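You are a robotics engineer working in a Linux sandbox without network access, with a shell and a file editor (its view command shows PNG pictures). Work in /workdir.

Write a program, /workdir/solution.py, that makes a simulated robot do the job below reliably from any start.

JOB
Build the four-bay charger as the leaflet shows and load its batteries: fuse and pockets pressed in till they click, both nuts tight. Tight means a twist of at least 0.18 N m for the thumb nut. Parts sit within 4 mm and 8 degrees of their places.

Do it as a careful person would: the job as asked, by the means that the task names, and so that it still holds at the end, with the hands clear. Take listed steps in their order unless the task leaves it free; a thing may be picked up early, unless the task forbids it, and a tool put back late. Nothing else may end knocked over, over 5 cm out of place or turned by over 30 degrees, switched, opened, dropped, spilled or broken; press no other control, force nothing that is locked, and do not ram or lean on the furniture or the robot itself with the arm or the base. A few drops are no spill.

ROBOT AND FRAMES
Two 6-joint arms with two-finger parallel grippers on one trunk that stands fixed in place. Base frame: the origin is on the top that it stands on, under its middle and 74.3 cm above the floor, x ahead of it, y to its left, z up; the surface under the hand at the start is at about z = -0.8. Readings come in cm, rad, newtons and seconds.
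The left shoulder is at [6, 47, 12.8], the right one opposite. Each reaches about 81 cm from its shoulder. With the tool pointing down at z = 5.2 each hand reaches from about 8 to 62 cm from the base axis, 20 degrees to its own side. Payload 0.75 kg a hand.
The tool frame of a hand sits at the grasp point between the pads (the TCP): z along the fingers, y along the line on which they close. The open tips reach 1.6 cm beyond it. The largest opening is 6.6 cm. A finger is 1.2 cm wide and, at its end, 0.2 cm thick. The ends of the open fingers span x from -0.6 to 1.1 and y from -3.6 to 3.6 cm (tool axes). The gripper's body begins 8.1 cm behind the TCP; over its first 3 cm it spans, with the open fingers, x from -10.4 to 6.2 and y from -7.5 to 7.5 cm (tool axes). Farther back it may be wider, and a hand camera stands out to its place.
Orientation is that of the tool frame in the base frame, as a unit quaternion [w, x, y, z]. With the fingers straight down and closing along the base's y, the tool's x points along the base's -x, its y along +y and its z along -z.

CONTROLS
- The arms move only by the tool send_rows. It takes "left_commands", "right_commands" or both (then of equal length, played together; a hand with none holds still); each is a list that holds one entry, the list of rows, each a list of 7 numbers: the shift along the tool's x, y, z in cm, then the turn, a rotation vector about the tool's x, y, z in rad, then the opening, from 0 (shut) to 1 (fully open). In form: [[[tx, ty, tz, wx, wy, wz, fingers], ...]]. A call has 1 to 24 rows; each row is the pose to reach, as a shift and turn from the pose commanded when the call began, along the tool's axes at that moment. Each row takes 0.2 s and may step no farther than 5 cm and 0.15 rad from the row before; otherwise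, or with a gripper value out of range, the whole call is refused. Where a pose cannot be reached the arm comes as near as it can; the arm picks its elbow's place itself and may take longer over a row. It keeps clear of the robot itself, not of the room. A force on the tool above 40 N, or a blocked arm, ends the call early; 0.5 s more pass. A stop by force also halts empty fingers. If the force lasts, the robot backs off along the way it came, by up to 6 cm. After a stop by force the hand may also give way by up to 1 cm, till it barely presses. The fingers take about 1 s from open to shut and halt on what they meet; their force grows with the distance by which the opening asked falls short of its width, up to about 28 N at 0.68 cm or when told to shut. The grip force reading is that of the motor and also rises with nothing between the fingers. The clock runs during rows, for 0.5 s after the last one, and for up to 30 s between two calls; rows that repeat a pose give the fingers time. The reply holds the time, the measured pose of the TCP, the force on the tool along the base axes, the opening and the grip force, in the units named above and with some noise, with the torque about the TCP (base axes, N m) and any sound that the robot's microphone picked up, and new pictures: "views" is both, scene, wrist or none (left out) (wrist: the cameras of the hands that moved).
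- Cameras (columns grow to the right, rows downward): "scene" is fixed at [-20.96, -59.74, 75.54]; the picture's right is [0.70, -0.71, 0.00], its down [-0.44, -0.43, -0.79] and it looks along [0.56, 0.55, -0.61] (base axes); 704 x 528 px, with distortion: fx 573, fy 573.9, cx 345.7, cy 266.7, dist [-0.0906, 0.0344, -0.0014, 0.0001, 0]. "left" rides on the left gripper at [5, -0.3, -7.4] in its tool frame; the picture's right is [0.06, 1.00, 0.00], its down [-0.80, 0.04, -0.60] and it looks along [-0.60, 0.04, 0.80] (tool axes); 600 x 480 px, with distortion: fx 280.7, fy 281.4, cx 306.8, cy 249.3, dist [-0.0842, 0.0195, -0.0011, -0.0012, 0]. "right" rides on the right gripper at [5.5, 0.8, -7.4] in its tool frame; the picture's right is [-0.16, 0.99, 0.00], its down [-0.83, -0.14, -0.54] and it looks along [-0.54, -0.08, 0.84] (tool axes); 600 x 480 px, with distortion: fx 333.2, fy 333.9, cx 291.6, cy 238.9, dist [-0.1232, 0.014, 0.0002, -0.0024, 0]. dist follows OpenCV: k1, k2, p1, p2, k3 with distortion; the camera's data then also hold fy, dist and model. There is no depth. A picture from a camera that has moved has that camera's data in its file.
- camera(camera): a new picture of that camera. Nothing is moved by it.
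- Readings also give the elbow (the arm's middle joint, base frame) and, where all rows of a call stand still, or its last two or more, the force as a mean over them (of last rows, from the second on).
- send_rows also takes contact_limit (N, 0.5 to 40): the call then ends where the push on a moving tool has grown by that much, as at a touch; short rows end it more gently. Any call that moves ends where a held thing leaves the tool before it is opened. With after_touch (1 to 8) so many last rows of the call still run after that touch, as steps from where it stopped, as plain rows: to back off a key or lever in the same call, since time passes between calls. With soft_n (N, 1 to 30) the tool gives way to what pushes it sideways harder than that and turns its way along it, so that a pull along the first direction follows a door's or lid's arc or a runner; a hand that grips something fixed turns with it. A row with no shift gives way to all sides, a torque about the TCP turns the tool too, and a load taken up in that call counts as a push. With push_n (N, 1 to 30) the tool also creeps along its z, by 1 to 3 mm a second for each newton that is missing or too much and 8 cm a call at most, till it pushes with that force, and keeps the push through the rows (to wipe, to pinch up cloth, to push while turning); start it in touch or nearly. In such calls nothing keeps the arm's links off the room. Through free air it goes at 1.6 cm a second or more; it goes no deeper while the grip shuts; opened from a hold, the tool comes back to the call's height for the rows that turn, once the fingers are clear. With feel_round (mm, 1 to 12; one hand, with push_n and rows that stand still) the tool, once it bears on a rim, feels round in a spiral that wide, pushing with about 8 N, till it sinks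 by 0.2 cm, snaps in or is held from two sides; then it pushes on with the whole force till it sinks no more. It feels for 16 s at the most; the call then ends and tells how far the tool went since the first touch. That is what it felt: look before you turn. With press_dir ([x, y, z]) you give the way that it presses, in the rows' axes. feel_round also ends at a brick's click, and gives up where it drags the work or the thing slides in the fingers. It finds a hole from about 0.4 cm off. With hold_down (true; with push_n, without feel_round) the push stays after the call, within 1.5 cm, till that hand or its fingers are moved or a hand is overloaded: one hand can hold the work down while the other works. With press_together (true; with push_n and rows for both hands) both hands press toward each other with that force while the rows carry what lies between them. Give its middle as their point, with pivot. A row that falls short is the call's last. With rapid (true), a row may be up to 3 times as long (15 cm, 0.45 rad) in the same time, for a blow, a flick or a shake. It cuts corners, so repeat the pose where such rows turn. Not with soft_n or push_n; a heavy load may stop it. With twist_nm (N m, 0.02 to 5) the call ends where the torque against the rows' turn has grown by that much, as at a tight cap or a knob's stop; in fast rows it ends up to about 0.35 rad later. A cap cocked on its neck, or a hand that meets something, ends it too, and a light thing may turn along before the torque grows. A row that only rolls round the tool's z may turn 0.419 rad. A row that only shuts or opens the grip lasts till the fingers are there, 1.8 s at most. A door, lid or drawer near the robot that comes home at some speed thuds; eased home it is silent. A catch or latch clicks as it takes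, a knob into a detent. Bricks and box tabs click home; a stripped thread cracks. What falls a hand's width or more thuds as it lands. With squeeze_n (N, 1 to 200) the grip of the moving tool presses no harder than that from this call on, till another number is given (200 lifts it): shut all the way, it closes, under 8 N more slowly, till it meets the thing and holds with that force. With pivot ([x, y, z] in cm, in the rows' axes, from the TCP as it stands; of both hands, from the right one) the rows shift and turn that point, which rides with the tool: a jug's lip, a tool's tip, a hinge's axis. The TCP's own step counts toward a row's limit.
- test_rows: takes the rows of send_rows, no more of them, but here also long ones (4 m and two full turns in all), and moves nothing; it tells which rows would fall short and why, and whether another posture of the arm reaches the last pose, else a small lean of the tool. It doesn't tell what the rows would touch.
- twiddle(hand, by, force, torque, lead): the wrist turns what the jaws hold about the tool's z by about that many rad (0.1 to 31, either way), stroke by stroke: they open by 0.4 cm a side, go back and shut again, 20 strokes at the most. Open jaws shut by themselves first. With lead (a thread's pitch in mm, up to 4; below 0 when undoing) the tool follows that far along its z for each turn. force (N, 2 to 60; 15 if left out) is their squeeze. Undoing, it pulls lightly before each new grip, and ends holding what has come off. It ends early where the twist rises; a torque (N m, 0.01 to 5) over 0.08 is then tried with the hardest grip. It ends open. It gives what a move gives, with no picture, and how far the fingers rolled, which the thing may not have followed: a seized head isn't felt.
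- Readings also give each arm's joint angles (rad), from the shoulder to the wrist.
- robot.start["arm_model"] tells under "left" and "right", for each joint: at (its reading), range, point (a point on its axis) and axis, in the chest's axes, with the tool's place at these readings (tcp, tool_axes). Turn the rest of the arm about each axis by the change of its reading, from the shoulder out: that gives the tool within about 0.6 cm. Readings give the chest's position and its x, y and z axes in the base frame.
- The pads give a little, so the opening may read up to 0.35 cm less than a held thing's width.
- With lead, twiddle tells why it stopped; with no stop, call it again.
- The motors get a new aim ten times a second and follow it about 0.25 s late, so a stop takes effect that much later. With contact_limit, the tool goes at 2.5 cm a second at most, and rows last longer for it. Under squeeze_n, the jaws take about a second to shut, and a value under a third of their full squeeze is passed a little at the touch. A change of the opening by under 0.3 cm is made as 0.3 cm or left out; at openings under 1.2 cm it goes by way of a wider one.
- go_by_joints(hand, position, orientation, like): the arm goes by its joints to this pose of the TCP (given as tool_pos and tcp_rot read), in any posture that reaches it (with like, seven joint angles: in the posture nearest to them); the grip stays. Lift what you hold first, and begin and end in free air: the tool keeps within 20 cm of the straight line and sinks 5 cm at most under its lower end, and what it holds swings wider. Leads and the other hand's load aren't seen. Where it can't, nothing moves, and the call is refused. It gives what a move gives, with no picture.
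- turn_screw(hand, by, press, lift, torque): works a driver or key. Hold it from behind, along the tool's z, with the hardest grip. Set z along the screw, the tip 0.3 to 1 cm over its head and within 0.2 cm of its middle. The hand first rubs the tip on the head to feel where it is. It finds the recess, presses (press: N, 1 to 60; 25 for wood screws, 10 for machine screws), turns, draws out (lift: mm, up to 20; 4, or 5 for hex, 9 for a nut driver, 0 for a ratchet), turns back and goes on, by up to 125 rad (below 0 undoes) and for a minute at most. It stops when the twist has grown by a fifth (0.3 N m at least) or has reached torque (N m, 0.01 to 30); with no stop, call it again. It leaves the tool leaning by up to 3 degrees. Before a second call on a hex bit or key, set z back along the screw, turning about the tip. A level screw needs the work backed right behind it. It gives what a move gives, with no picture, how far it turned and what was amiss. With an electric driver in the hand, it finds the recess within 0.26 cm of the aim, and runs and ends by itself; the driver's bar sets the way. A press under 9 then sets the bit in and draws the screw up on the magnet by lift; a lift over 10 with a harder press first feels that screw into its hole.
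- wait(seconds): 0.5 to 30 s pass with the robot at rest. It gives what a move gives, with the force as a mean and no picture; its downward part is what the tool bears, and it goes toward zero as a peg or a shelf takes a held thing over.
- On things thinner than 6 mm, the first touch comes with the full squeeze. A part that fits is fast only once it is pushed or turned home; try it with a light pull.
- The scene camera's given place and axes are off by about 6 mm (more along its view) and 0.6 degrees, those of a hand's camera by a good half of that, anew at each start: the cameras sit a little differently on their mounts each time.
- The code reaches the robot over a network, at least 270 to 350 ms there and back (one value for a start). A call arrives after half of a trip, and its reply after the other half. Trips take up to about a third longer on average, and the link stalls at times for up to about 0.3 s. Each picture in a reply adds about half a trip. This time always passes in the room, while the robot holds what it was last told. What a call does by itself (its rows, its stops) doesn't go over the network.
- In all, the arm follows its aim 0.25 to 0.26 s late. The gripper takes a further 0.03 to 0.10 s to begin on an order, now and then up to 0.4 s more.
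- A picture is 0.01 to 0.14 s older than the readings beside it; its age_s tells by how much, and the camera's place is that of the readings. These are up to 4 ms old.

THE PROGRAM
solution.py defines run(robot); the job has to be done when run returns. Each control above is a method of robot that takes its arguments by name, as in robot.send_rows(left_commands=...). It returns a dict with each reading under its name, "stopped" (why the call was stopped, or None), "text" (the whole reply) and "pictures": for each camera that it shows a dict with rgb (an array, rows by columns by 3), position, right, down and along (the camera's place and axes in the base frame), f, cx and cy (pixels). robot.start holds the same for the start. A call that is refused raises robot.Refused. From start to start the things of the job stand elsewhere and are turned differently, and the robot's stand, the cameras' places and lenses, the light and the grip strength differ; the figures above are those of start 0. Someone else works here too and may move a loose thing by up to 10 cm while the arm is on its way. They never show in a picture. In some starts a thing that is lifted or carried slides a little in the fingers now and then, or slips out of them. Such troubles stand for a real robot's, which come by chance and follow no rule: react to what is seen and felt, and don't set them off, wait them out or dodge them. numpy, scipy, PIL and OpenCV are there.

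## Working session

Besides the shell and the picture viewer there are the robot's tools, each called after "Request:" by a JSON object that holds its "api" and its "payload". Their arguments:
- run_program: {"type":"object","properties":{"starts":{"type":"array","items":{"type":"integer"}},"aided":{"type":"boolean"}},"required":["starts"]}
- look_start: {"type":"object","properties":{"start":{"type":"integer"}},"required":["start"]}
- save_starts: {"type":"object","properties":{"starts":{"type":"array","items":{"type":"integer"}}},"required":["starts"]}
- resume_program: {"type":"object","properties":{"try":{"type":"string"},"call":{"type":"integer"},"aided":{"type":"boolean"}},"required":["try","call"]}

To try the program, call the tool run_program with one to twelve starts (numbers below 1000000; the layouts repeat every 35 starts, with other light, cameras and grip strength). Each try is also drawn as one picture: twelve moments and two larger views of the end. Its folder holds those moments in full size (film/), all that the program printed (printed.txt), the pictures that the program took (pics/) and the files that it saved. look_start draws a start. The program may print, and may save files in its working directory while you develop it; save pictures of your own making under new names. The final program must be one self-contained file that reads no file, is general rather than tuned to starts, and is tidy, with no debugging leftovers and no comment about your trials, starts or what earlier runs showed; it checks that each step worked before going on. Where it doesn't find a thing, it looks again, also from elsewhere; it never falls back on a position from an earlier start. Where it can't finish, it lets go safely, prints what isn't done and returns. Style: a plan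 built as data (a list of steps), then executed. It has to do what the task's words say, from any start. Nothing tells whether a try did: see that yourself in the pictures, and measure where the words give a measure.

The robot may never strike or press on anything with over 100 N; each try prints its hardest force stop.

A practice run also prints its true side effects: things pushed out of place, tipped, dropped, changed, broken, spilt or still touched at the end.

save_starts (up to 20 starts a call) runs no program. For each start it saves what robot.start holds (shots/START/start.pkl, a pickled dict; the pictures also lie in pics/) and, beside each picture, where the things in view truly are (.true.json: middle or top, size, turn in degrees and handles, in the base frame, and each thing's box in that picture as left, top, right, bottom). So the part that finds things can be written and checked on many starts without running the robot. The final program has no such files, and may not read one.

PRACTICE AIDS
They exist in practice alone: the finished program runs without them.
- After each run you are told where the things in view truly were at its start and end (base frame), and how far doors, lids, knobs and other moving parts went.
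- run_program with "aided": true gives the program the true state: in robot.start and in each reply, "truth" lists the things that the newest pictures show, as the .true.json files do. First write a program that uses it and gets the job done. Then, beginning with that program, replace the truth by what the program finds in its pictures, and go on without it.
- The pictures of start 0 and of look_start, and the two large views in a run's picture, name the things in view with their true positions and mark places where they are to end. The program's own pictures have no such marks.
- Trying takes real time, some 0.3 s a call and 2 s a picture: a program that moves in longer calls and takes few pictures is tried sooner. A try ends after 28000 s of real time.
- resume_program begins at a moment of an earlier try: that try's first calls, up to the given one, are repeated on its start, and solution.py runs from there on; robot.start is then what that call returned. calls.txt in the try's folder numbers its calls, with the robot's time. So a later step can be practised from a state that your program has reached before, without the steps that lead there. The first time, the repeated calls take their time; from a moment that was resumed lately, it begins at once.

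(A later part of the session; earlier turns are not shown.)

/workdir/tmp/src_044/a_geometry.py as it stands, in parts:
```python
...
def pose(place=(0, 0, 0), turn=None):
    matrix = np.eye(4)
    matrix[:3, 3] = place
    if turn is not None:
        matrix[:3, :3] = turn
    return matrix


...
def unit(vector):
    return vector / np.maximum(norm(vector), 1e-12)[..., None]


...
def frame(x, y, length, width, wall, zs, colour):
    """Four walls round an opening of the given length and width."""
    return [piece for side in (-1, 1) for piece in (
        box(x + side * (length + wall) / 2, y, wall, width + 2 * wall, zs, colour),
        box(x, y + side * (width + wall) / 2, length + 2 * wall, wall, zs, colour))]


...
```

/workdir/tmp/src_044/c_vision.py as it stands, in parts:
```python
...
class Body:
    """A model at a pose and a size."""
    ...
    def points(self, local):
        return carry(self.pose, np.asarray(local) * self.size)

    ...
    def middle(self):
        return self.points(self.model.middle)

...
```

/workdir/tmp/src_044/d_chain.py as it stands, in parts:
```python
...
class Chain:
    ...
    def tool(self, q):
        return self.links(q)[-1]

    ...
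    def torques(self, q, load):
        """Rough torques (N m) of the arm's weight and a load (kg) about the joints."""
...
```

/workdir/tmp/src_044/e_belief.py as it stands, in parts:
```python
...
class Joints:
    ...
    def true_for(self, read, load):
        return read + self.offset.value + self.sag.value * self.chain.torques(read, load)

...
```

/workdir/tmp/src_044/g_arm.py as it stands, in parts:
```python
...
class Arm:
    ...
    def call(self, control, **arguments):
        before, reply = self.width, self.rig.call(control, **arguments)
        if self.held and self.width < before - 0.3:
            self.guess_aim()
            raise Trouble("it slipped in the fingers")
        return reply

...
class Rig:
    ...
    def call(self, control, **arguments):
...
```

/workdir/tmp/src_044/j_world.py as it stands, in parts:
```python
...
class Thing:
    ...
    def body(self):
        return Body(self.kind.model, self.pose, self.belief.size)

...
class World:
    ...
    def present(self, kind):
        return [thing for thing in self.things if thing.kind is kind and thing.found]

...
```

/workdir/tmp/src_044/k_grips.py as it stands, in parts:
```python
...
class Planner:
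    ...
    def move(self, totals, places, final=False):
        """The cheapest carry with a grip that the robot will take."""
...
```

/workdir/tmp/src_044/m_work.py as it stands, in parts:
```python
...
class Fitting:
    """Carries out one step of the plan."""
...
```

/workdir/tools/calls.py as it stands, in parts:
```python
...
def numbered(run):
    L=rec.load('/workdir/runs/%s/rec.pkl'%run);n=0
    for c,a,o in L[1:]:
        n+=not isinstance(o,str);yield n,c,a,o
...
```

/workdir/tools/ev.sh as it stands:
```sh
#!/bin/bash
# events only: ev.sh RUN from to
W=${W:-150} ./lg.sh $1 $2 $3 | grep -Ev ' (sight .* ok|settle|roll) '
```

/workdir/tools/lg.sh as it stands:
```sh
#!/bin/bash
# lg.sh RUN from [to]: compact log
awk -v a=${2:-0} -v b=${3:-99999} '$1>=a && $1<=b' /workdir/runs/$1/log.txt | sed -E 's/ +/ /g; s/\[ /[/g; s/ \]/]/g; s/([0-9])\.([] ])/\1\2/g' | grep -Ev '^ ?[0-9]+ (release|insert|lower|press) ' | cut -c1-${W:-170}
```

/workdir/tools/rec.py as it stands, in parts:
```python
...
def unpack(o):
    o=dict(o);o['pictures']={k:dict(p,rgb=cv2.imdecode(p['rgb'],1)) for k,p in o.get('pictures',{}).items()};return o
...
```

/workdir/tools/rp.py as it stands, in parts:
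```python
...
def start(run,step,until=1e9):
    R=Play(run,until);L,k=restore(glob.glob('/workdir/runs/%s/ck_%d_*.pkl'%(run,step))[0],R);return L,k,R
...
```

View /workdir/tmp/a.png

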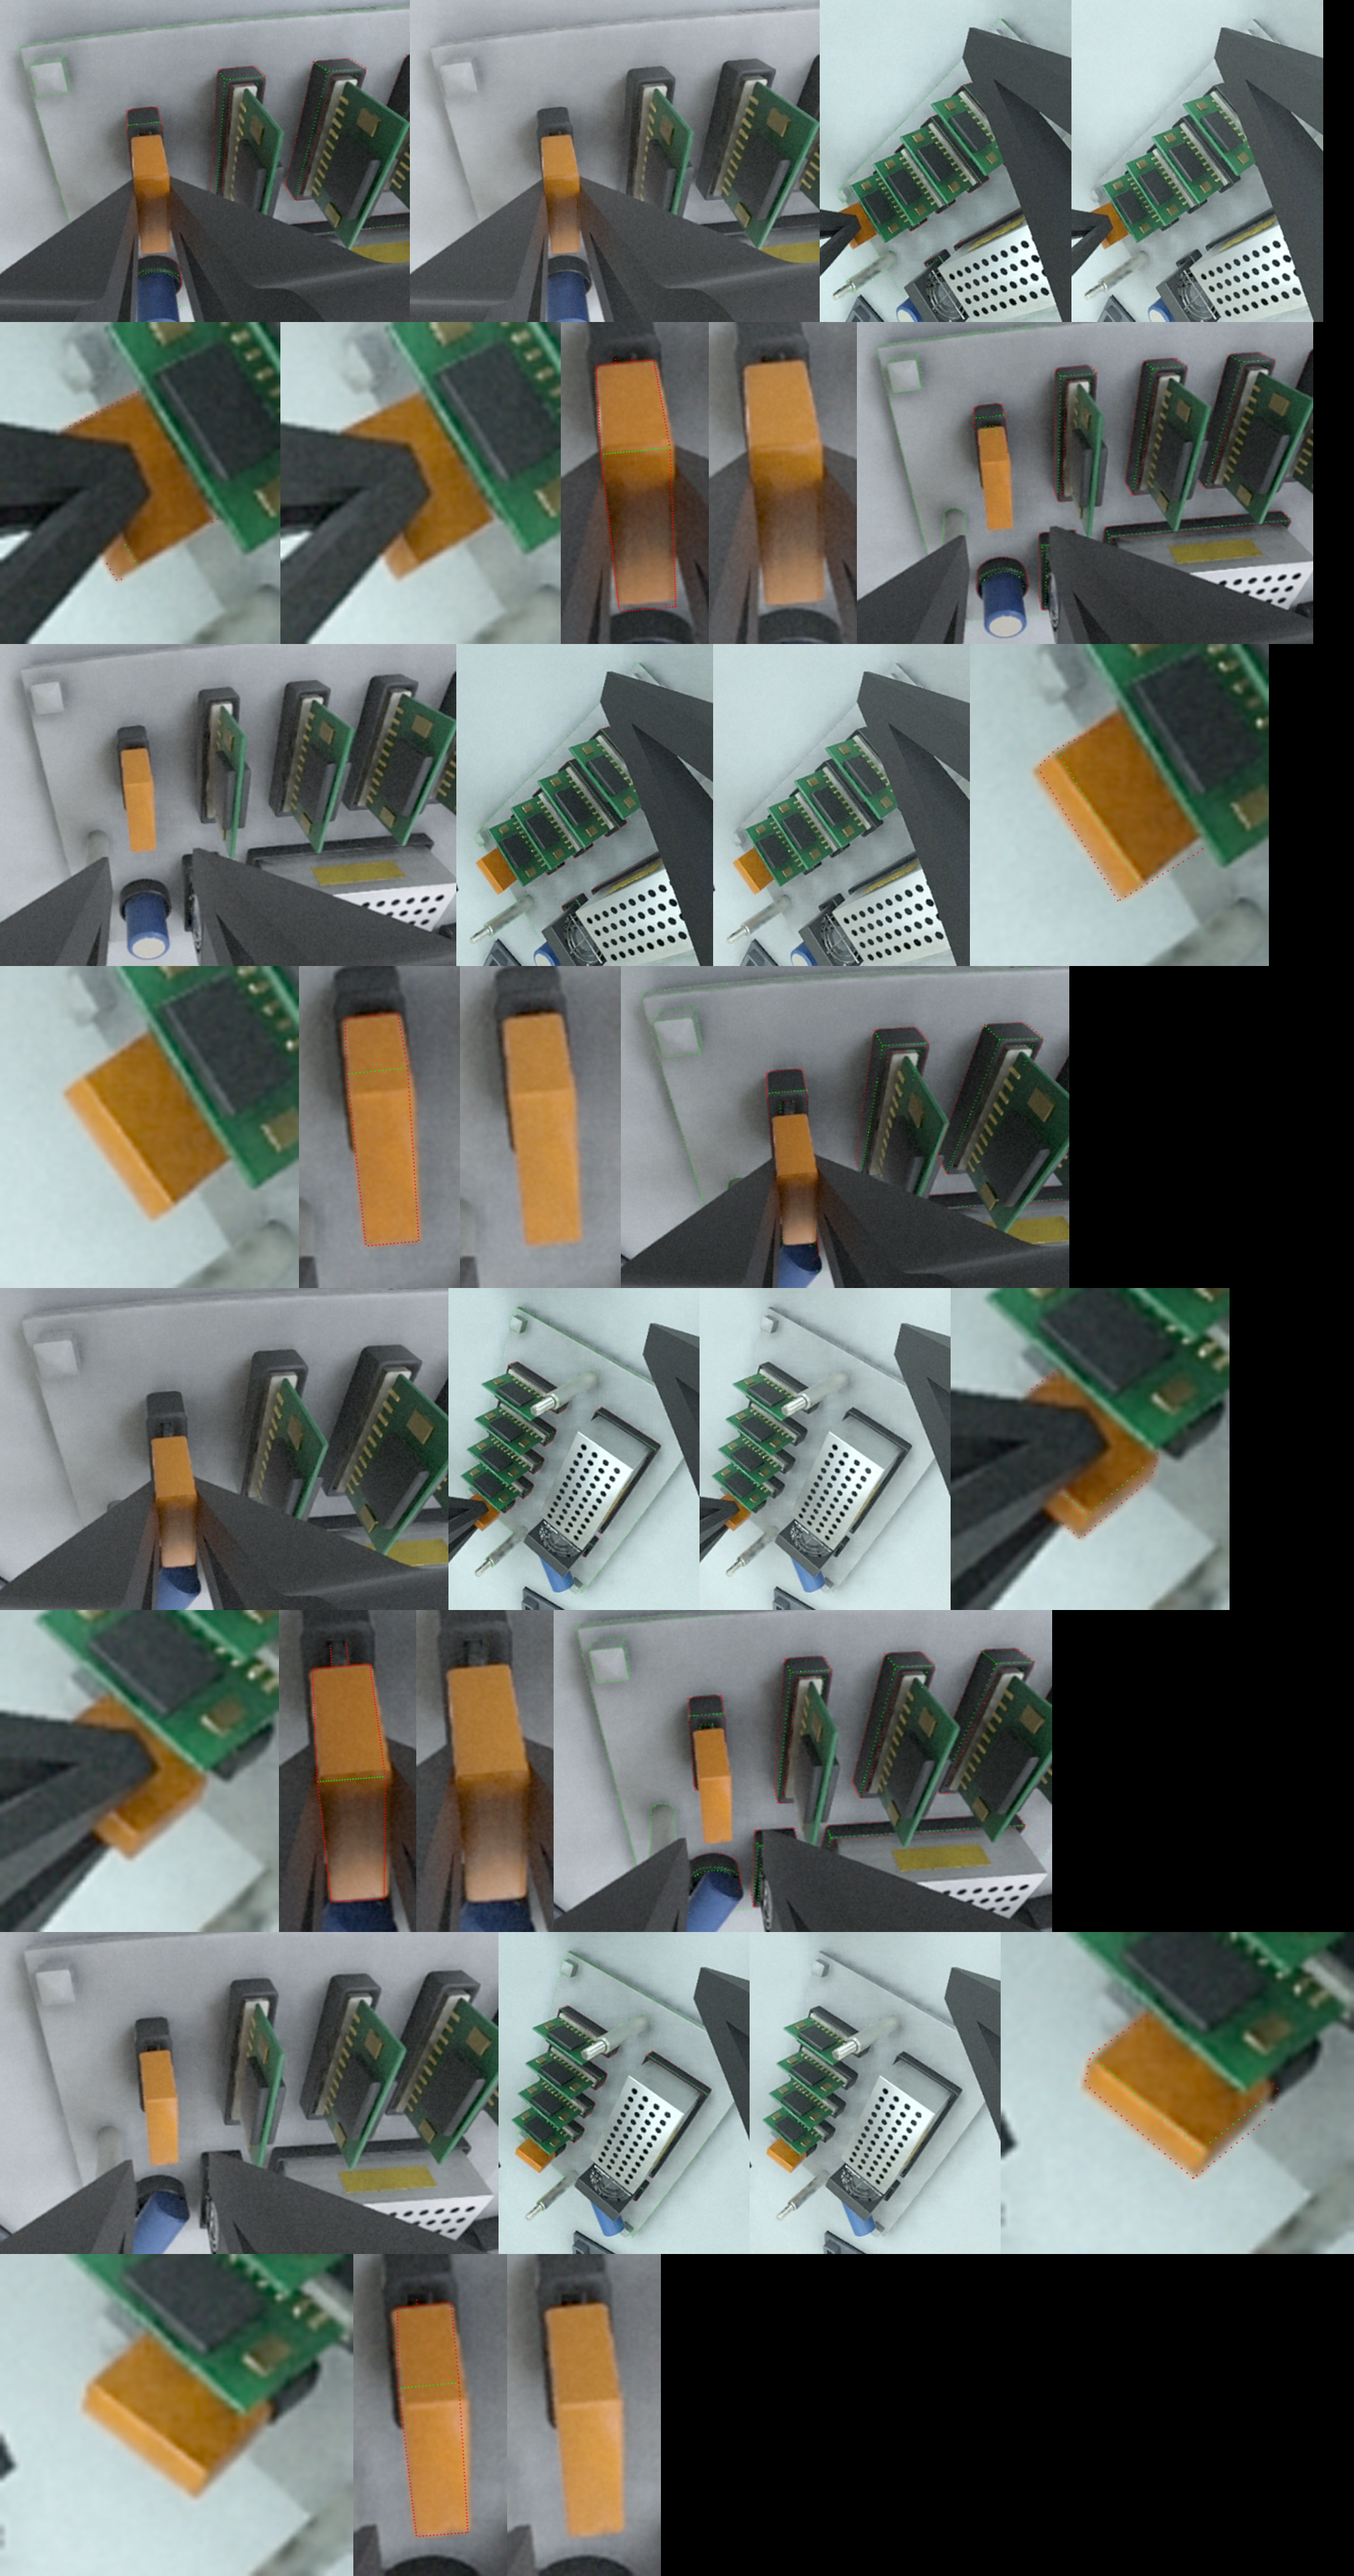

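```bash
cd /workdir/tools; python3 calls.py 044_start44 481 492 | cut -c1-330; grep -n -A12 "^def fuse_solids" ../src/b_models.py; cat calls.py
```

```text
481 send_rows right 5 [ 0.65  0.01  1.64  0.01  0.04 -0.    0.  ]  [23.76, -10.13, 4.8] [-1.6, -2.9, 2.6] 0.75 32.7 
482 send_rows right 24 [ 0.13  0.    0.34  0.    0.01 -0.    0.  ]  [23.79, -10.14, 4.61] [-1.1, -2.9, 4.6] 0.75 32.9 
483 camera left 0       
484 camera right 0       
485 send_rows right 6 [0. 0. 0. 0. 0. 0. 0.] {'push_n': 18} [23.88, -9.95, 4.28] [-3.7, -6.7, 18.8] 0.75 33.1 
486 go_by_joints right 0   [23.88, -9.95, 4.28] [0.8, -0.6, -0.5] 0.75 33.1 
487 send_rows right 6 [0. 0. 0. 0. 0. 0. 0.] {'push_n': 30} [24.11, -9.58, 3.78] [-7.2, -12.9, 27.2] 0.75 33.0 
488 go_by_joints right 0   [24.11, -9.57, 3.77] [-0.3, -1.0, -5.8] 0.75 32.6 
489 send_rows right 1 [ 0.    0.01  0.02 -0.   -0.   -0.    0.  ]  [24.11, -9.58, 3.77] [-1.0, -2.0, -5.5] 0.75 33.1 
490 send_rows right 2 [0.  0.  0.  0.  0.  0.  0.3]  [24.1, -9.59, 3.77] [-0.1, 0.8, 0.1] 2.04 0.0 
491 send_rows right 6 [-0.41 -0.03 -5.65 -0.   -0.01 -0.    0.3 ]  [23.54, -10.25, 8.67] [-0.4, 0.5, -4.2] 2.04 0.0 
492 camera left 0       
64:def fuse_solids():
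65-    return [box(0, 0, 0.26, 2.1, (0, 1.18), METAL), box(0, 0, 0.84, 2.9, (1.18, 3.38), ORANGE)]
66-
67-
68-def nut_solids(bore):
69-    return [rod(0, 0, 2.33, NUT_RIMS, WHITE), rod(0, 0, 1.48, (0, NUT_RIMS[0]), WHITE),
70-            rod(0, 0, 0.63, (-0.005, 1.605), bore)]
71-
72-
73-def pocket_solids():
74-    return ([loft([(5.62, 1.34, 0), (6.02, 1.74, 0.2), (6.02, 1.74, 0.82)], BLACK),
75-             box(0, 0, 6.74, 2.27, (0.82, POCKET_FLOOR), BLACK, False)]
76-            + frame(0, 0, 6.12, 1.65, 0.31, (0.82, 3.43), BLACK))
"""python calls.py RUN from to : readings of recorded calls"""
from x import *
import rec
def numbered(run):
    L=rec.load('/workdir/runs/%s/rec.pkl'%run);n=0
    for c,a,o in L[1:]:
        n+=not isinstance(o,str);yield n,c,a,o
if __name__=='__main__':
  for n,c,a,o in numbered(sys.argv[1]):
    if int(sys.argv[2])<=n<=int(sys.argv[3]):
        if isinstance(o,str):print(n,c,'REFUSED',o);continue
        s=a.get('hand') or a.get('camera') or ('left' if 'left_commands' in a else 'right');R=a.get(s+'_commands',[[]])[0]
        print(n,c,s,len(R),np.round(R[-1],2) if R else '',{k:v for k,v in a.items() if k in('push_n','feel_round','twist_nm')} or '',*[o.get(s+k,'') for k in('_tool_pos','_ft_force','_grip_width','_grasp_force')],extra(o)[:300] if c!='camera' else '')
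```

```bash
cd /workdir/tools; sed -n '/^class Joints/,$p' ../src/e_belief.py; sed -n '/def torques/,/^    def [a-su-z]/p' ../src/d_chain.py; cat > t_push.py <<'E'
from calls import *
for run in sys.argv[1:]:
    last={};out=[]
    for n,c,a,o in numbered(run):
        if isinstance(o,str):continue
        s='left' if 'left_commands' in a else 'right'
        if a.get('push_n',0)>=12:
            p=np.array(o[s+'_tool_pos']);r=unit((p-(6,47 if s=='left' else -47,0))*(1,1,0));F=np.array(o[s+'_ft_force']);d=10*(p-last[s])
            out.append('%s%d:r%.0f z%.0f F%.0f/%.0f%s'%('f' if o[s+'_grip_width']<1.5 or o[s+'_grip_width']>2.55 else 'p',a['push_n'],d@r,d[2],F@r,F[2],'*' if 'snap' in o['text'] else ''))
        for s in('left','right'):
            if s+'_tool_pos' in o:last[s]=np.array(o[s+'_tool_pos'])
    print(run[:3],run[9:],' | '.join(out))
E
python3 t_push.py $(cd ../runs; ls -d 041* 044*)
```

```text
class Joints:
    """The frame at the end of an arm's joints, whose readings are off and whose links sag."""

    OFFSETS = np.diag((np.array([1.5, 1.0, 1.5, 3.5, 1.5, 3.0]) * DEG) ** 2)
    SAGS = np.diag((np.array([0.0, 0.04, 0.3, 0.5, 0.7, 0.0]) * DEG) ** 2)

    def __init__(self, belief, chain):
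        self.chain, self.read, self.load = chain, np.zeros(6), 0.0
        self.offset = belief.add(np.zeros(6), self.OFFSETS)
        self.sag = belief.add(np.array([0.0, 0.01, 0.2, 0.3, 0.2, 0.0]) * DEG, self.SAGS)
        self.torques = np.zeros(6)

    def set(self, read, load):
        self.read, self.load, self.torques = read, load, self.chain.torques(read, load)

    def true_for(self, read, load):
        return read + self.offset.value + self.sag.value * self.chain.torques(read, load)

    @property
    def true(self):
        return self.read + self.offset.value + self.sag.value * self.torques

    def reading_for(self, true):
        return true - self.offset.value - self.sag.value * self.chain.torques(true - self.offset.value, self.load)

    @property
    def pose(self):
        return self.chain.tool(self.true)

    def locate(self):
        jacobian, columns = np.zeros((6, Belief.ROOM)), self.chain.jacobian(self.true)
        jacobian[:, self.offset.index], jacobian[:, self.sag.index] = columns, columns * self.torques
        return self.pose, jacobian


    def torques(self, q, load):
        """Rough torques (N m) of the arm's weight and a load (kg) about the joints."""
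        points, axes, tool = self.axes(q)
        masses = np.array([0.0, 0.8, 0.3, 0.4, 0.7, load])
        middles = np.array([points[0], 0.3 * points[1] + 0.7 * points[2], 0.65 * points[2] + 0.35 * points[3],
                            0.15 * points[2] + 0.85 * points[3], carry(tool, -9.5 * Z), tool[:3, 3]])
        levers = (np.cross(Z, middles[None] - points[:, None]) * axes[:, None]).sum(2)
        return np.triu(levers) @ masses * 0.0981


041 0 f12:r0 z-6 F-6/14 | f18:r1 z-3 F-11/22* | p12:r-1 z-5 F-0/16 | p18:r0 z-2 F-11/18* | p12:r0 z-6 F-2/4* | p12:r1 z-6 F-13/14* | p12:r1 z-1 F-0/14 | p18:r1 z-5 F-10/22*
041 16 f12:r0 z-4 F-5/14 | f18:r0 z-2 F-8/20 | f30:r0 z-5 F-18/33* | p12:r0 z-2 F-15/15* | p12:r-0 z-5 F-8/13 | p18:r0 z-1 F-11/19 | p30:r0 z-3 F-18/26* | p12:r0 z-6 F-15/15 | p18:r1 z-1 F-2/18 | p30:r1 z-3 F-14/26* | p12:r1 z-5 F-13/14 | p18:r-0 z-1 F-6/19 | p30:r1 z-4 F-13/27*
041 17 f18:r0 z-8 F-8/18* | p12:r2 z-5 F-10/14 | p18:r-0 z-1 F-7/19* | p12:r1 z-2 F-10/14 | p18:r-0 z-2 F-6/19* | p12:r0 z-0 F-12/16 | p18:r1 z-1 F-9/20 | p30:r-0 z-2 F-17/30* | p12:r1 z-1 F-12/14 | p18:r0 z-0 F-10/21 | p30:r0 z-3 F-17/30*
041 18 f12:r0 z-4 F-8/12 | f18:r1 z-4 F-12/23* | p12:r1 z-4 F-6/15 | p18:r1 z-1 F-5/18 | p30:r-0 z-2 F-14/30* | p12:r1 z-4 F-9/16 | p18:r1 z-1 F-9/20 | p30:r-1 z-1 F-18/32* | p12:r0 z-0 F-9/15 | p18:r-0 z-1 F-6/20 | p30:r-1 z-1 F-15/32*
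041 36 f12:r0 z-4 F-10/14 | f18:r1 z-1 F-11/19 | f30:r0 z-5 F-18/30* | p12:r1 z-2 F-9/15 | p18:r0 z-0 F-10/20 | p30:r-0 z-2 F-18/32* | p12:r1 z-5 F-11/12 | p18:r-0 z-1 F-9/19* | p12:r-0 z-5 F-11/14* | p12:r1 z-5 F-15/15 | p18:r-1 z-2 F-10/18*
041 37 f18:r1 z-9 F-8/22* | p12:r1 z-4 F-9/15 | p18:r1 z-0 F-7/18 | p30:r1 z-3 F-14/28* | p12:r0 z-0 F-11/13 | p18:r-0 z-1 F-7/20 | p30:r1 z-3 F-15/27* | p12:r2 z-2 F-10/15 | p18:r1 z-0 F-10/21 | p30:r1 z-3 F-18/27* | p12:r1 z-2 F-12/15 | p18:r-0 z-1 F-8/19 | p30:r0 z-3 F-15/29*
041 38 f12:r0 z-4 F-7/14 | f18:r-0 z-3 F-7/15* | p12:r1 z-4 F-11/15 | p18:r0 z-2 F-9/17* | p12:r1 z-5 F-6/9* | p12:r1 z-4 F-12/15 | p18:r0 z-1 F-7/18 | p30:r-0 z-2 F-20/28* | p12:r1 z-3 F-12/14 | p18:r-1 z-1 F-9/19*
041 39 f18:r3 z-4 F-3/20 | f30:r2 z-2 F-19/27 | f18:r1 z-2 F-6/20 | f30:r0 z-4 F-16/30* | p12:r0 z-5 F-9/13 | p18:r1 z0 F-8/19 | p30:r-0 z-2 F-18/32* | p12:r1 z-3 F-6/15 | p18:r-0 z-1 F-8/18* | p12:r-0 z-1 F-10/12 | p18:r1 z-0 F-11/20 | p30:r0 z-1 F-20/34* | p12:r-0 z-0 F-12/11 | p18:r0 z-2 F-10/20*
044 40 p12:r0 z-5 F-13/16 | p18:r-0 z-0 F-9/18 | p30:r-0 z-3 F-18/26* | p12:r-0 z-1 F-10/12 | p18:r-0 z-1 F-11/20* | p12:r1 z-1 F-11/15 | p18:r-0 z-2 F-7/20* | p12:r1 z-2 F-11/14 | p18:r0 z-0 F-9/20 | p30:r0 z-3 F-16/27*
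044 41 f18:r0 z-5 F-10/22 | f30:r2 z-7 F-16/30* | p12:r1 z-4 F-4/16 | p18:r1 z-2 F-9/16* | p12:r0 z-6 F-3/16* | p12:r0 z-5 F-6/13* | p12:r-0 z-5 F-4/16*
044 42 f12:r0 z-3 F-12/13 | f18:r0 z-4 F-10/20* | p12:r0 z-1 F-5/10* | p12:r1 z-2 F-1/15 | p18:r-0 z-2 F-9/19* | p12:r-1 z-2 F-8/12 | p18:r0 z-2 F-9/21* | p18:r-0 z-7 F-5/18*
044 43 
044 44 f18:r2 z-3 F-8/19 | f30:r4 z-5 F-15/27 | f18:r0 z-1 F-11/18 | f30:r4 z-5 F-15/27 | f18:r1 z-4 F-11/22 | f30:r5 z-6 F-16/28 | f18:r0 z-1 F-9/18 | f30:r3 z-5 F-14/27
044 45 f18:r0 z-9 F-9/22* | p18:r-0 z-4 F-5/20* | p12:r0 z-5 F-9/12* | p12:r1 z-5 F-9/16 | p18:r0 z-1 F-9/19 | p30:r-1 z-2 F-18/31* | p12:r0 z-3 F-10/13*
044 49 f18:r-0 z-6 F-4/17* | p12:r1 z-4 F-10/15 | p18:r0 z-0 F-8/20 | p30:r-1 z-2 F-19/34* | p12:r0 z-5 F-9/14* | p12:r0 z-4 F-0/13 | p18:r0 z-1 F-11/22*
044 53 f12:r0 z-6 F-9/12 | f18:r0 z-2 F-13/22* | p12:r-0 z-5 F-10/15* | p12:r1 z-2 F-10/15 | p18:r0 z-0 F-9/21 | p30:r-0 z-2 F-18/34* | p12:r1 z-6 F-6/14* | p12:r0 z-5 F-8/14 | p18:r-0 z-1 F-10/19*
```

```bash
cd /workdir/tools; W=170 ./ev.sh 044_start40 300 560 | uniq -f1 | head -50
```

```text
 301 dip 1.58 [0.3 0.1 7.3 0.1 -0.1 -0] F[-2 -4 3] w3.77
 305 dip 0.40 0.12 [-0.2 0.4 6.4 0.3 0.3 0.1] F[-5 -9 18] w3.77
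 306 >> send_rows the right tool went since the first touch: [-0.01, -0.01, -0.73] / stopped in row 6 (right hand): it sank and bears again, or is held from two sides; th
 307 push (10,) {'feel_round': 3} [0.2 0.3 -0.6 0 0.4 -0.3] F[0 0 -1] w3.77
 312 check [-0 0.5 -0.2 0 -0.2 -0.2] F[0 1 -4] w5.88
 312 STEP 7
 314 CARRY fuse right via [14 -28] from [22 -33] tilt 45 45 w3.28 cost 14.5
 322 grasp [0.2 -0 -0.3 -0 -0 0] w3.16
 325 DROP fuse [19 -31 4]
 328 !! The fuse: it slipped in the fingers.
 345 search 0.72 [17 -39 -0] [-1 -0 -0] T[-9 -2 -2] t90 | 0.69 [17 -39 -0] [-1 -0 -0] T[-8 -1 -2] t90
 403 search 0.70 [17 -39 -0] [1 0 0] T[-8 -2 -2] t90 | 0.69 [17 -39 -0] [-1 -0 0] T[-8 -2 -2] t90
 418 search 0.71 [17 -39 -0] [-1 0 0] T[-8 -1 -2] t90 | 0.71 [17 -39 -0] [-1 0 0] T[-9 -2 -1] t90
 437 search 0.20 [-6 -16 1] [0.2 0.1 1] | 0.18 [-7 -13 1] [-0 0 -1] 
 437 !! The fuse: it is not to be found.
 455 search 0.75 [17 -39 -0] [-1 -0 -0] T[-8 -2 -2] t90 | 0.75 [17 -39 -0] [1 0 -0] T[-8 -2 -2] t90
 514 search 0.69 [17 -39 -0] [1 0 0] T[-8 -2 -2] t90 | 0.69 [17 -39 -0] [1 0 0] T[-8 -2 -2] t90
 529 search 0.71 [17 -39 -0] [1 -0 0] T[-9 -1 -2] t90 | 0.71 [17 -39 -0] [-1 0 0] T[-9 -1 -2] t90
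 544 search 0.61 [34 0 3] [-0 0 -1] | 0.52 [33 4 3] [-0.7 -0.1 -0.7] 
 544 !! The fuse: no grip brings it to its seat.
 560 search 0.51 [33 1 3] [0.7 -0.1 -0.7] | 0.07 [35 1 3] [0.1 -0.1 -1] 
 560 !! The fuse: no grip brings it to its seat.
```

```bash
cd /workdir/tools; W=170 ./ev.sh 044_start41 130 300 | uniq -f1 | head -40; echo; W=170 ./ev.sh 044_start49 800 1140 | uniq -f1 | head -50
```

```text
 136 grasp [1.3 0 0 0 0.2 -0] w0.69
 139 DROP card [27 23 11]
 142 !! The card: it slipped in the fingers.
 159 work seen in 7 T[-4 1 -10] t0
 177 search 0.68 [29 12 -0] [0.9 0.3 -0.1] T[-4 2 -3] t95 | 0.67 [29 12 -0] [0.9 0.3 -0.1] T[-4 2 -3] t95
 177 CARRY card left final from [43 18] tilt 0 0 w0.79 cost 3.0
 183 grasp [0.4 0 -0.6 0 -0 0] w0.69
 202 dip 1.32 [-0.3 -0.7 7.3 -0.4 -0 -0.1] F[-2 0 2] w0.69
 210 check [0.3 0 -0.1 0.7 0.2 0.2] F[1 -2 -4] w2.38
 210 STEP 2
 210 CARRY card left final from [41 15] tilt 0 0 w0.79 cost 3.1
 219 grasp [0.7 -0 -0.4 -0 0.1 -0] w0.69
 235 dip 1.32 [0.1 -0.6 5.4 -0.8 0.1 0] F[1 0 3] w0.69
 243 check [0.4 -0.3 -0.1 0.2 0.3 0.1] F[1 -1 -4] w2.38
 243 STEP 3
 243 !! The card: no grip brings it to its seat.
 260 search 0.67 [29 12 0] [0.9 0.4 -0.1] T[-3 1 -2] t95 | 0.67 [29 12 0] [0.9 0.4 -0.1] T[-3 1 -2] t95
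 260 CARRY card left via [31 7] from [29 14] tilt 21 0 w4.54 cost 23.0
 265 dip 0.55 
 268 !! The card: the fingers did not get hold of it.
 284 search 0.66 [29 12 -1] [1 0 0] T[-4 1 -1] t89 | 0.66 [29 12 -1] [1 0 0] T[-4 1 -1] t89
 284 !! The card: no grip brings it to its seat.

 801 >> send_rows stopped in row 3 (right hand): the torque grew by the amount asked; the commanded pose is now the measured one
 814 tighten 0.31 
 814 screw [0 0 0 -0 -0 -0] F[0 -1 0] w2.36
 819 check [0 0 0 -0 0 0] F[0 2 -3] w3.16
 819 STEP 11
 820 CARRY pocket left via [17 30] from [16 21] tilt 45 45 w3.61 cost 12.1
 829 dip 0.38 
 831 grasp [-0.6 0 0.6 0 -0.1 -0] w3.36
 837 sight l pocket FAIL 0.15 n357 s3.1 [0 0 0 0 0 0] 
 837 sight l pocket FAIL 0.22 n427 s3.9 [0 0 0 0 0 0] 
 837 !! The pocket: it is not to be seen in the fingers.
 839 sight l pocket FAIL 0.21 n411 s3.5 [0 0 0 0 0 0] 
 839 sight l pocket FAIL 0.25 n353 s3.6 [0 0 0 0 0 0] 
 851 study True [86.6 60.9 -5.3 9.7 -14.7 39.8] F[1 0 -4] w3.24 
 851 !! The pocket: no grip brings it to its seat.
 853 sight l pocket FAIL 0.07 n142 s0.5 [0 0 0 0 0 0] 
 853 sight l pocket FAIL 0.08 n142 s0.5 [0 0 0 0 0 0] 
 859 >> send_rows stopped in row 21 (left hand): the held thing left the tool; the commanded pose is now the measured one
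 859 !! One view is left out: the right arm was held up on its way (stopped in row 21 (left hand): the held thing left the tool; the commanded pose is now the measured on
 866 study False [146.9 61.7 -5.1 9.8 -14.5 39.8] F[0 -1 0] w0.00 
 866 !! The pocket is felt in the fingers, but not seen.
 866 !! The pocket: no grip brings it to its seat.
 882 search 0.87 [22 19 1] [-0 1 -0] | 0.68 [17 6 2] [-0 -0.5 -0.9] 
 883 CARRY pocket right via [24 -26] from [35 -13] tilt 37 52 w3.61 cost 12.5
 892 grasp [0.2 0 -0.2 0 -0.1 0] w3.36
 901 dip 0.39 [-3 0.2 0.6 -0.4 -0.4 -1] F[0 1 19] w3.34
 904 CARRY pocket right final from [24 -26] tilt 45 45 w2.39 cost 5.9
 911 grasp [0.1 -0 0.8 -0 -0 -0] w2.36
 924 dip 1.34 [0.3 0.4 6 0.5 -0.1 -0] F[0 -6 1] w2.36
 928 push (12,) {} [-0.7 -0.5 2.3 0.2 0.4 -0.3] F[0 -2 2] w2.36
 933 check [-0.4 -0 2.6 0.5 -0 -0.3] F[1 0 -4] w3.96
 933 CARRY pocket right final from [23 -5] tilt 1 0 w2.39 cost 3.1
 941 grasp [0.1 0 -0.2 -0 0.1 -0] w2.36
 943 push (18,) {} [-1.1 -0.9 2.2 -0.3 0.6 -0.2] F[0 -2 4] w2.36
 944 >> send_rows heard: snap
 945 push (30,) {} [-1.6 -0.6 0.4 -1.4 1.2 -0.3] F[-1 0 3] w2.36
 949 check [-0 0 0 0 0 0] F[1 2 -3] w4.36
 949 STEP 12
 949 !! The pocket: no grip brings it to its seat.
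 966 search 0.64 [19 -0 6] [-0 -0 -1] | 0.30 [13 4 2] [0 -0 -1] 
 966 !! The pocket: no grip brings it to its seat.
 982 search 0.59 [14 5 4] [0 -1 -0] | 0.35 [14 -7 5] [-0 1 -0] 
 983 CARRY pocket left via [17 31] from [0 31] tilt 44 45 w3.61 cost 12.3
 990 grasp [0.3 0 0.3 0 0.1 -0] w3.38
 999 dip 0.10 [0.8 -0.6 -0.1 -0.1 -0.2 -0.3] F[2 -1 5] w3.36
1002 CARRY pocket left final from [17 31] tilt 52 38 w2.39 cost 5.6
1009 grasp [-0.9 -0 0.9 0 0.3 0] w2.36
1025 dip 1.40 [-0.4 -0.4 6.8 -0.5 -0 0.3] F[0 4 1] w2.36
1028 >> send_rows heard: snap
1029 push (12,) {} [-0.2 -0.2 1.6 -0.8 0.2 0] F[-1 1 2] w2.36
```

```bash
cd /workdir/tools; W=170 ./lg.sh 044_start49 820 836; python3 calls.py 044_start49 826 840 | cut -c1-200; W=170 ./ev.sh 044_start49 1030 1140 | uniq -f1 | head -30; cat shots.py; grep -n "ARM_FOOT\|^TRUNK" ../src/*.py | head
```

```text
 820 CARRY pocket left via [17 30] from [16 21] tilt 45 45 w3.61 cost 12.1
 824 sight l pocket ok 0.67 n350 s0.8 [-0.5 0.9 -0.6 0.1 -0.2 0.1] 
 827 settle 2 0.155
 829 dip 0.38 
 831 grasp [-0.6 0 0.6 0 -0.1 -0] w3.36
 833 sight l pocket ok 0.66 n371 s1.3 [1.3 1.9 0.2 -0.6 -0.8 -0.7] 
826 send_rows left 9 [-0.1  -0.08 -0.54  0.01  0.01 -0.01  0.85]  [13.31, 20.34, 4.33] [-0.8, 0.6, -0.7] 5.6 0.1 
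827 send_rows left 9 [ 0.16  0.15 -0.27 -0.01  0.01  0.01  0.85]  [13.13, 19.99, 4.43] [-0.2, 1.1, -1.1] 5.6 0.0 
828 send_rows left 7 [ 0.01 -0.15  3.53 -0.01 -0.02 -0.01  0.85]  [13.8, 21.84, 2.24] [-0.2, -1.3, 3.3] 5.6 0.0 
829 send_rows left 3 [ 0.16  0.05  0.39 -0.   -0.01  0.    0.85]  [13.78, 22.1, 1.82] [-0.9, 0.6, 1.8] 5.6 0.1 
830 send_rows left 1 [-0.02 -0.   -0.53  0.    0.02  0.    0.85]  [13.8, 22.13, 1.83] [0.2, 0.9, -1.4] 5.6 0.1 
831 send_rows left 2 [0. 0. 0. 0. 0. 0. 0.]  [13.74, 22.16, 1.86] [1.0, -1.0, 0.9] 3.36 32.9 
832 send_rows left 7 [-2.42 -0.12 -2.96  0.01  0.03  0.    0.  ]  [13.79, 22.02, 5.25] [0.0, -0.3, -4.2] 3.36 32.7 
833 camera left 0       
834 go_by_joints left 0   [13.79, 22.04, 5.27] [0.1, 1.9, -2.1] 3.36 33.5 
835 send_rows left 20 [-5.33 -3.07  2.32  0.02  0.19  2.46  0.  ]  [18.12, 26.39, 7.1] [2.4, -6.1, -1.1] 3.26 32.9 
836 send_rows left 5 [0.59 0.28 2.67 0.03 0.1  0.46 0.  ]  [18.3, 28.48, 5.84] [0.3, -2.7, 2.1] 3.26 33.3 
837 camera left 0       
838 send_rows left 9 [ 4.38  0.2  -4.95 -0.01 -0.03  0.    0.  ]  [18.25, 28.52, 11.82] [0.2, 0.8, -3.4] 3.26 33.3 
839 camera left 0       
840 go_by_joints right 0   [32.62, -44.56, 30.97] [0.6, 0.4, -1.2] 3.16 0.0 
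1034 check [-0 0 0 -0 0 -0] F[1 0 -3] w4.36
1034 STEP 13
1034 CARRY pocket left via [24 14] from [24 20] tilt 22 67 w3.61 cost 14.3
1043 grasp [-0.5 0 -0 -0 0.1 -0] w3.34
1046 DROP pocket [22 19 5]
1049 !! The pocket: it slipped in the fingers.
1067 search 0.74 [21 20 1] [0 1 -0] | 0.74 [21 20 1] [0 1 -0] 
1067 CARRY pocket left via [19 25] from [23 20] tilt 45 45 w3.61 cost 13.1
1073 grasp [-0.6 0 -0.1 -0 -0.1 -0] w3.40
1082 dip 0.14 [0.1 -0 -0.3 0.2 -0.1 -0.1] F[0 0 6] w3.38
1085 CARRY pocket left final from [19 25] tilt 52 37 w2.39 cost 6.4
1092 grasp [0 0 1.1 0 -0.1 0] w2.36
1105 dip 1.43 [0 -0.1 5.5 -0.3 -0.1 -0.1] F[-1 2 1] w2.36
1109 push (12,) {} [-0.2 0.3 1.9 0.2 -1.6 -0.2] F[1 1 3] w2.36
1114 check [-0.3 0.3 1.4 -0.5 0.6 -0.3] F[-6 12 -2] w3.96
1114 CARRY pocket right final from [14 -6] tilt 1 0 w2.39 cost 3.1
1122 grasp [0.2 0 0.3 -0 0.1 -0] w2.36
1123 >> send_rows heard: snap
1124 push (18,) {} [-0.3 -0.2 -0 -1 0.9 -0] F[0 2 3] w2.36
1128 check [0 -0 0 -0 0 -0] F[0 1 -3] w4.36
1128 STEP 14
1128 !! The pocket: no grip brings it to its seat.
"""python shots.py RUN x y z half call.. : crops about a base point from camera calls"""
from rp import *
run=sys.argv[1];p=np.array(sys.argv[2:5],float);h=float(sys.argv[5]);want=[int(a) for a in sys.argv[6:]];ims=[]
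L,_,R=start(run,0)
for n,m,k,o in R.L:
    if isinstance(o,str):continue
    if m!='camera':
        if 'left_joint angles' in o:[a.read(o) for a in L.rig.arms]
        continue
    if n in want or len(want)==2 and want[0]<=n<=want[1]:
        a=L.rig.arms[k['camera']=='right'];im=rec.unpack(o)['pictures'][k['camera']]['rgb'];q=carry(inverse(a.camera.pose),p);c=a.lens.project(q);r=h*300/q[2]
        if q[2]>2 and 0<c[0]<600 and 0<c[1]<480:
            s=150/r;im=cv2.warpAffine(np.ascontiguousarray(im[...,::-1]),np.array([[s,0,150-s*c[0]],[0,s,150-s*c[1]]]),(300,300),flags=cv2.INTER_CUBIC);cv2.putText(im,str(n),(3,14),0,.5,(0,0,255));ims.append(im)
ims=ims[:8];ims+=[ims[0]*0]*(-len(ims)%4*(len(ims)>4));cv2.imwrite('/workdir/tmp/a.png',np.vstack([np.hstack(ims[i:i+4]) for i in range(0,len(ims),4)]))
../src/b_models.py:152:ARM_FOOT = [(-5.0, 0, 30.6, 20.6, -1, 1.0), (0, 0, 14, 14, 0, 9), (0, 0, 10, 10, 0, 15), (-12, 0, 14, 11, 0, 6)]
../src/b_models.py:153:TRUNK = [(0, 0, 10, 7, -1, 4), (0, 0, 7, 10, -1, 4), (-1, 0, 8, 7, 0, 13), (-8, 0, 14, 6, 0, 30), (-20, 0, 26, 14, 0, 90)]
../src/j_world.py:47:                              + [upright_boxes(pose(arm.chain.shoulder * (1, 1, 0)), ARM_FOOT) for arm in rig.arms])
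```

```bash
cd /workdir/tools; cat > full.py <<'E'
"""python full.py RUN call.. : whole pictures of camera calls, half size"""
from calls import *
want=[int(a) for a in sys.argv[2:]];ims=[]
for n,m,k,o in numbered(sys.argv[1]):
    if m=='camera' and n in want:
        im=cv2.resize(np.ascontiguousarray(rec.unpack(o)['pictures'][k['camera']]['rgb'][...,::-1]),(400,320),interpolation=cv2.INTER_AREA);cv2.putText(im,str(n),(3,14),0,.5,(0,0,255));ims.append(im)
ims+=[ims[0]*0]*(-len(ims)%4*(len(ims)>4));cv2.imwrite('/workdir/tmp/a.png',np.vstack([np.hstack(ims[i:i+4]) for i in range(0,len(ims),4)]))
E
python3 calls.py 044_start49 841 852 | grep camera | awk '{print $1}' | xargs; python3 full.py 044_start49 833 837 839 $(python3 calls.py 044_start49 841 852 | grep camera | awk '{print $1}')
```

```text
842 845 847 849 851
```

View /workdir/tmp/a.png

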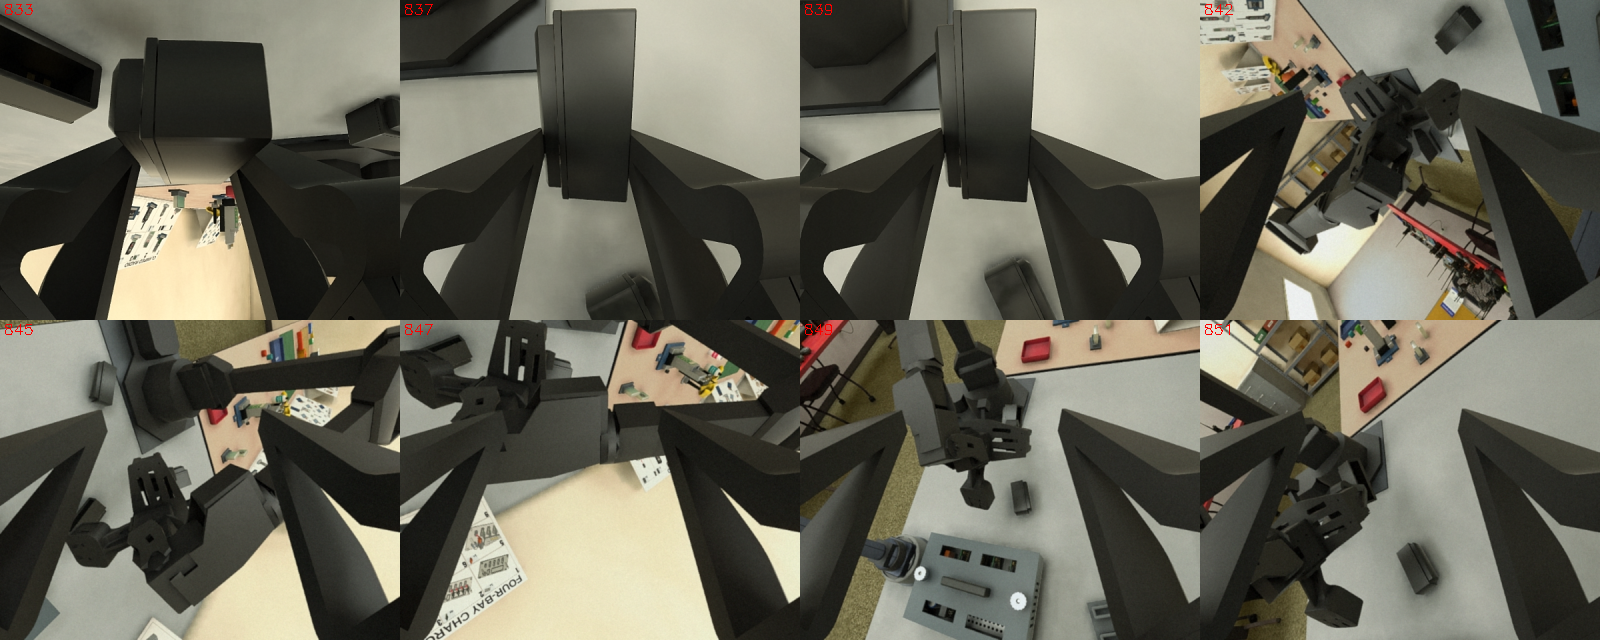

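```bash
cd /workdir/tools; grep -h missing ../runs/04[14]*/log.txt | awk '{$1="";print}' | sort | uniq -c | sort -rn | grep -v "\[\]"; cat > /tmp/t.py <<'E'
from rp import *
L,k,R=start('044_start49',11,836)
W=L.world
for t in W.present(POCKET):print(t.body.middle.round(1),t.pose[:3,0].round(2),t.pose[:3,2].round(2))
print([ (t['centre'],t.get('yaw')) for t in R.start['truth'] if 'pocket' in t['name']])
_p=Arm.play
def play(s,aims,**k):
    if s.held and R.n>=833:
        for q in aims[::2]:
            q=s.joints.true_for(q+s.GIVE*s.chain.torques(q,0),0);P=s.chain.tool(q)@s.held.frame.local.value;b=Body(POCKET.model,P,W.belief.size);c=b.points(POCKET.model.corners);print(R.n,b.middle.round(1),'low',c[c[:,2].argmin()].round(1),P[:3,0].round(2),P[:3,2].round(2))
    return _p(s,aims,**k)
Arm.play=play
F=Fitting(L,PLAN[k])
try:F.run()
except End:pass
print((F.move.grip@pose(PINCH)).round(2))
E
OMP_NUM_THREADS=1 python3 - < /tmp/t.py; grep -i "pocket" ../runs/044_start49/printed.txt | head; ls ../runs/044_start49 | grep -v "^o_\|^ck_"
```

```text
[14.1 21.4  0.6] [-0.31 -0.95  0.  ] [-0.95  0.31 -0.  ]
[ 35.3 -11.7   0.6] [-0.99 -0.12 -0.01] [-0.12  0.99  0.01]
[21.8 19.7  0.4] [ 0.37 -0.93 -0.  ] [-0.93 -0.37  0.  ]
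[ 1.2 32.2  0.6] [-0.84  0.54 -0.01] [0.54 0.84 0.01]
[]
834 [14.5 21.5  4.5] low [16.7 24.4  3.1] [-0.42 -0.91  0.02] [-0.91  0.41  0.09]
834 [14.8 22.1  4.7] low [17.2 24.6  3.1] [-0.56 -0.82  0.06] [-0.79  0.56  0.27]
834 [15.1 22.7  5.1] low [17.6 24.8  3.1] [-0.69 -0.72  0.13] [-0.61  0.66  0.43]
834 [15.4 23.3  5.4] low [18.1 24.3  3. ] [-0.77 -0.59  0.24] [-0.39  0.73  0.56]
834 [15.9 24.   5.8] low [18.1 24.7  3. ] [-0.81 -0.46  0.36] [-0.15  0.76  0.64]
834 [16.3 24.7  6.2] low [18.2 25.1  3. ] [-0.81 -0.33  0.49] [0.11 0.74 0.67]
834 [16.8 25.4  6.6] low [18.1 25.6  3.2] [-0.75 -0.2   0.63] [0.36 0.67 0.65]
834 [17.3 26.   6.9] low [18.1 26.2  3.3] [-0.66 -0.09  0.75] [0.58 0.57 0.58]
834 [17.9 26.7  7.3] low [18.6 27.4  3.5] [-0.52 -0.    0.85] [0.77 0.43 0.47]
834 [18.4 27.2  7.5] low [18.7 27.9  3.7] [-0.38  0.05  0.92] [0.89 0.29 0.35]
835 [18.7 27.9  7.2] low [18.5 28.7  3.4] [-0.27  0.05  0.96] [0.95 0.18 0.26]
835 [18.9 29.   6.5] low [18.3 30.1  2.8] [-0.09  0.02  1.  ] [1.   0.02 0.09]
835 [19.1 29.5  6.1] low [18.  28.4  2.5] [-0. -0.  1.] [ 1.   -0.05  0.  ]
[[ 0.71  0.   -0.71 -1.05]
 [-0.71  0.   -0.71  0.  ]
 [ 0.    1.    0.    1.81]
 [ 0.    0.    0.    1.  ]]
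837 The pocket: it is not to be seen in the fingers.
851 The pocket: no grip brings it to its seat.
866 The pocket is felt in the fingers, but not seen.
866 The pocket: no grip brings it to its seat.
1049 The pocket: it slipped in the fingers.
1128 The pocket: no grip brings it to its seat.
GAVE UP at step 14 the pocket could not be fitted
calls.txt
film
film.png
log.txt
pics
printed.txt
rec.pkl
sights.pkl
solution.py
```

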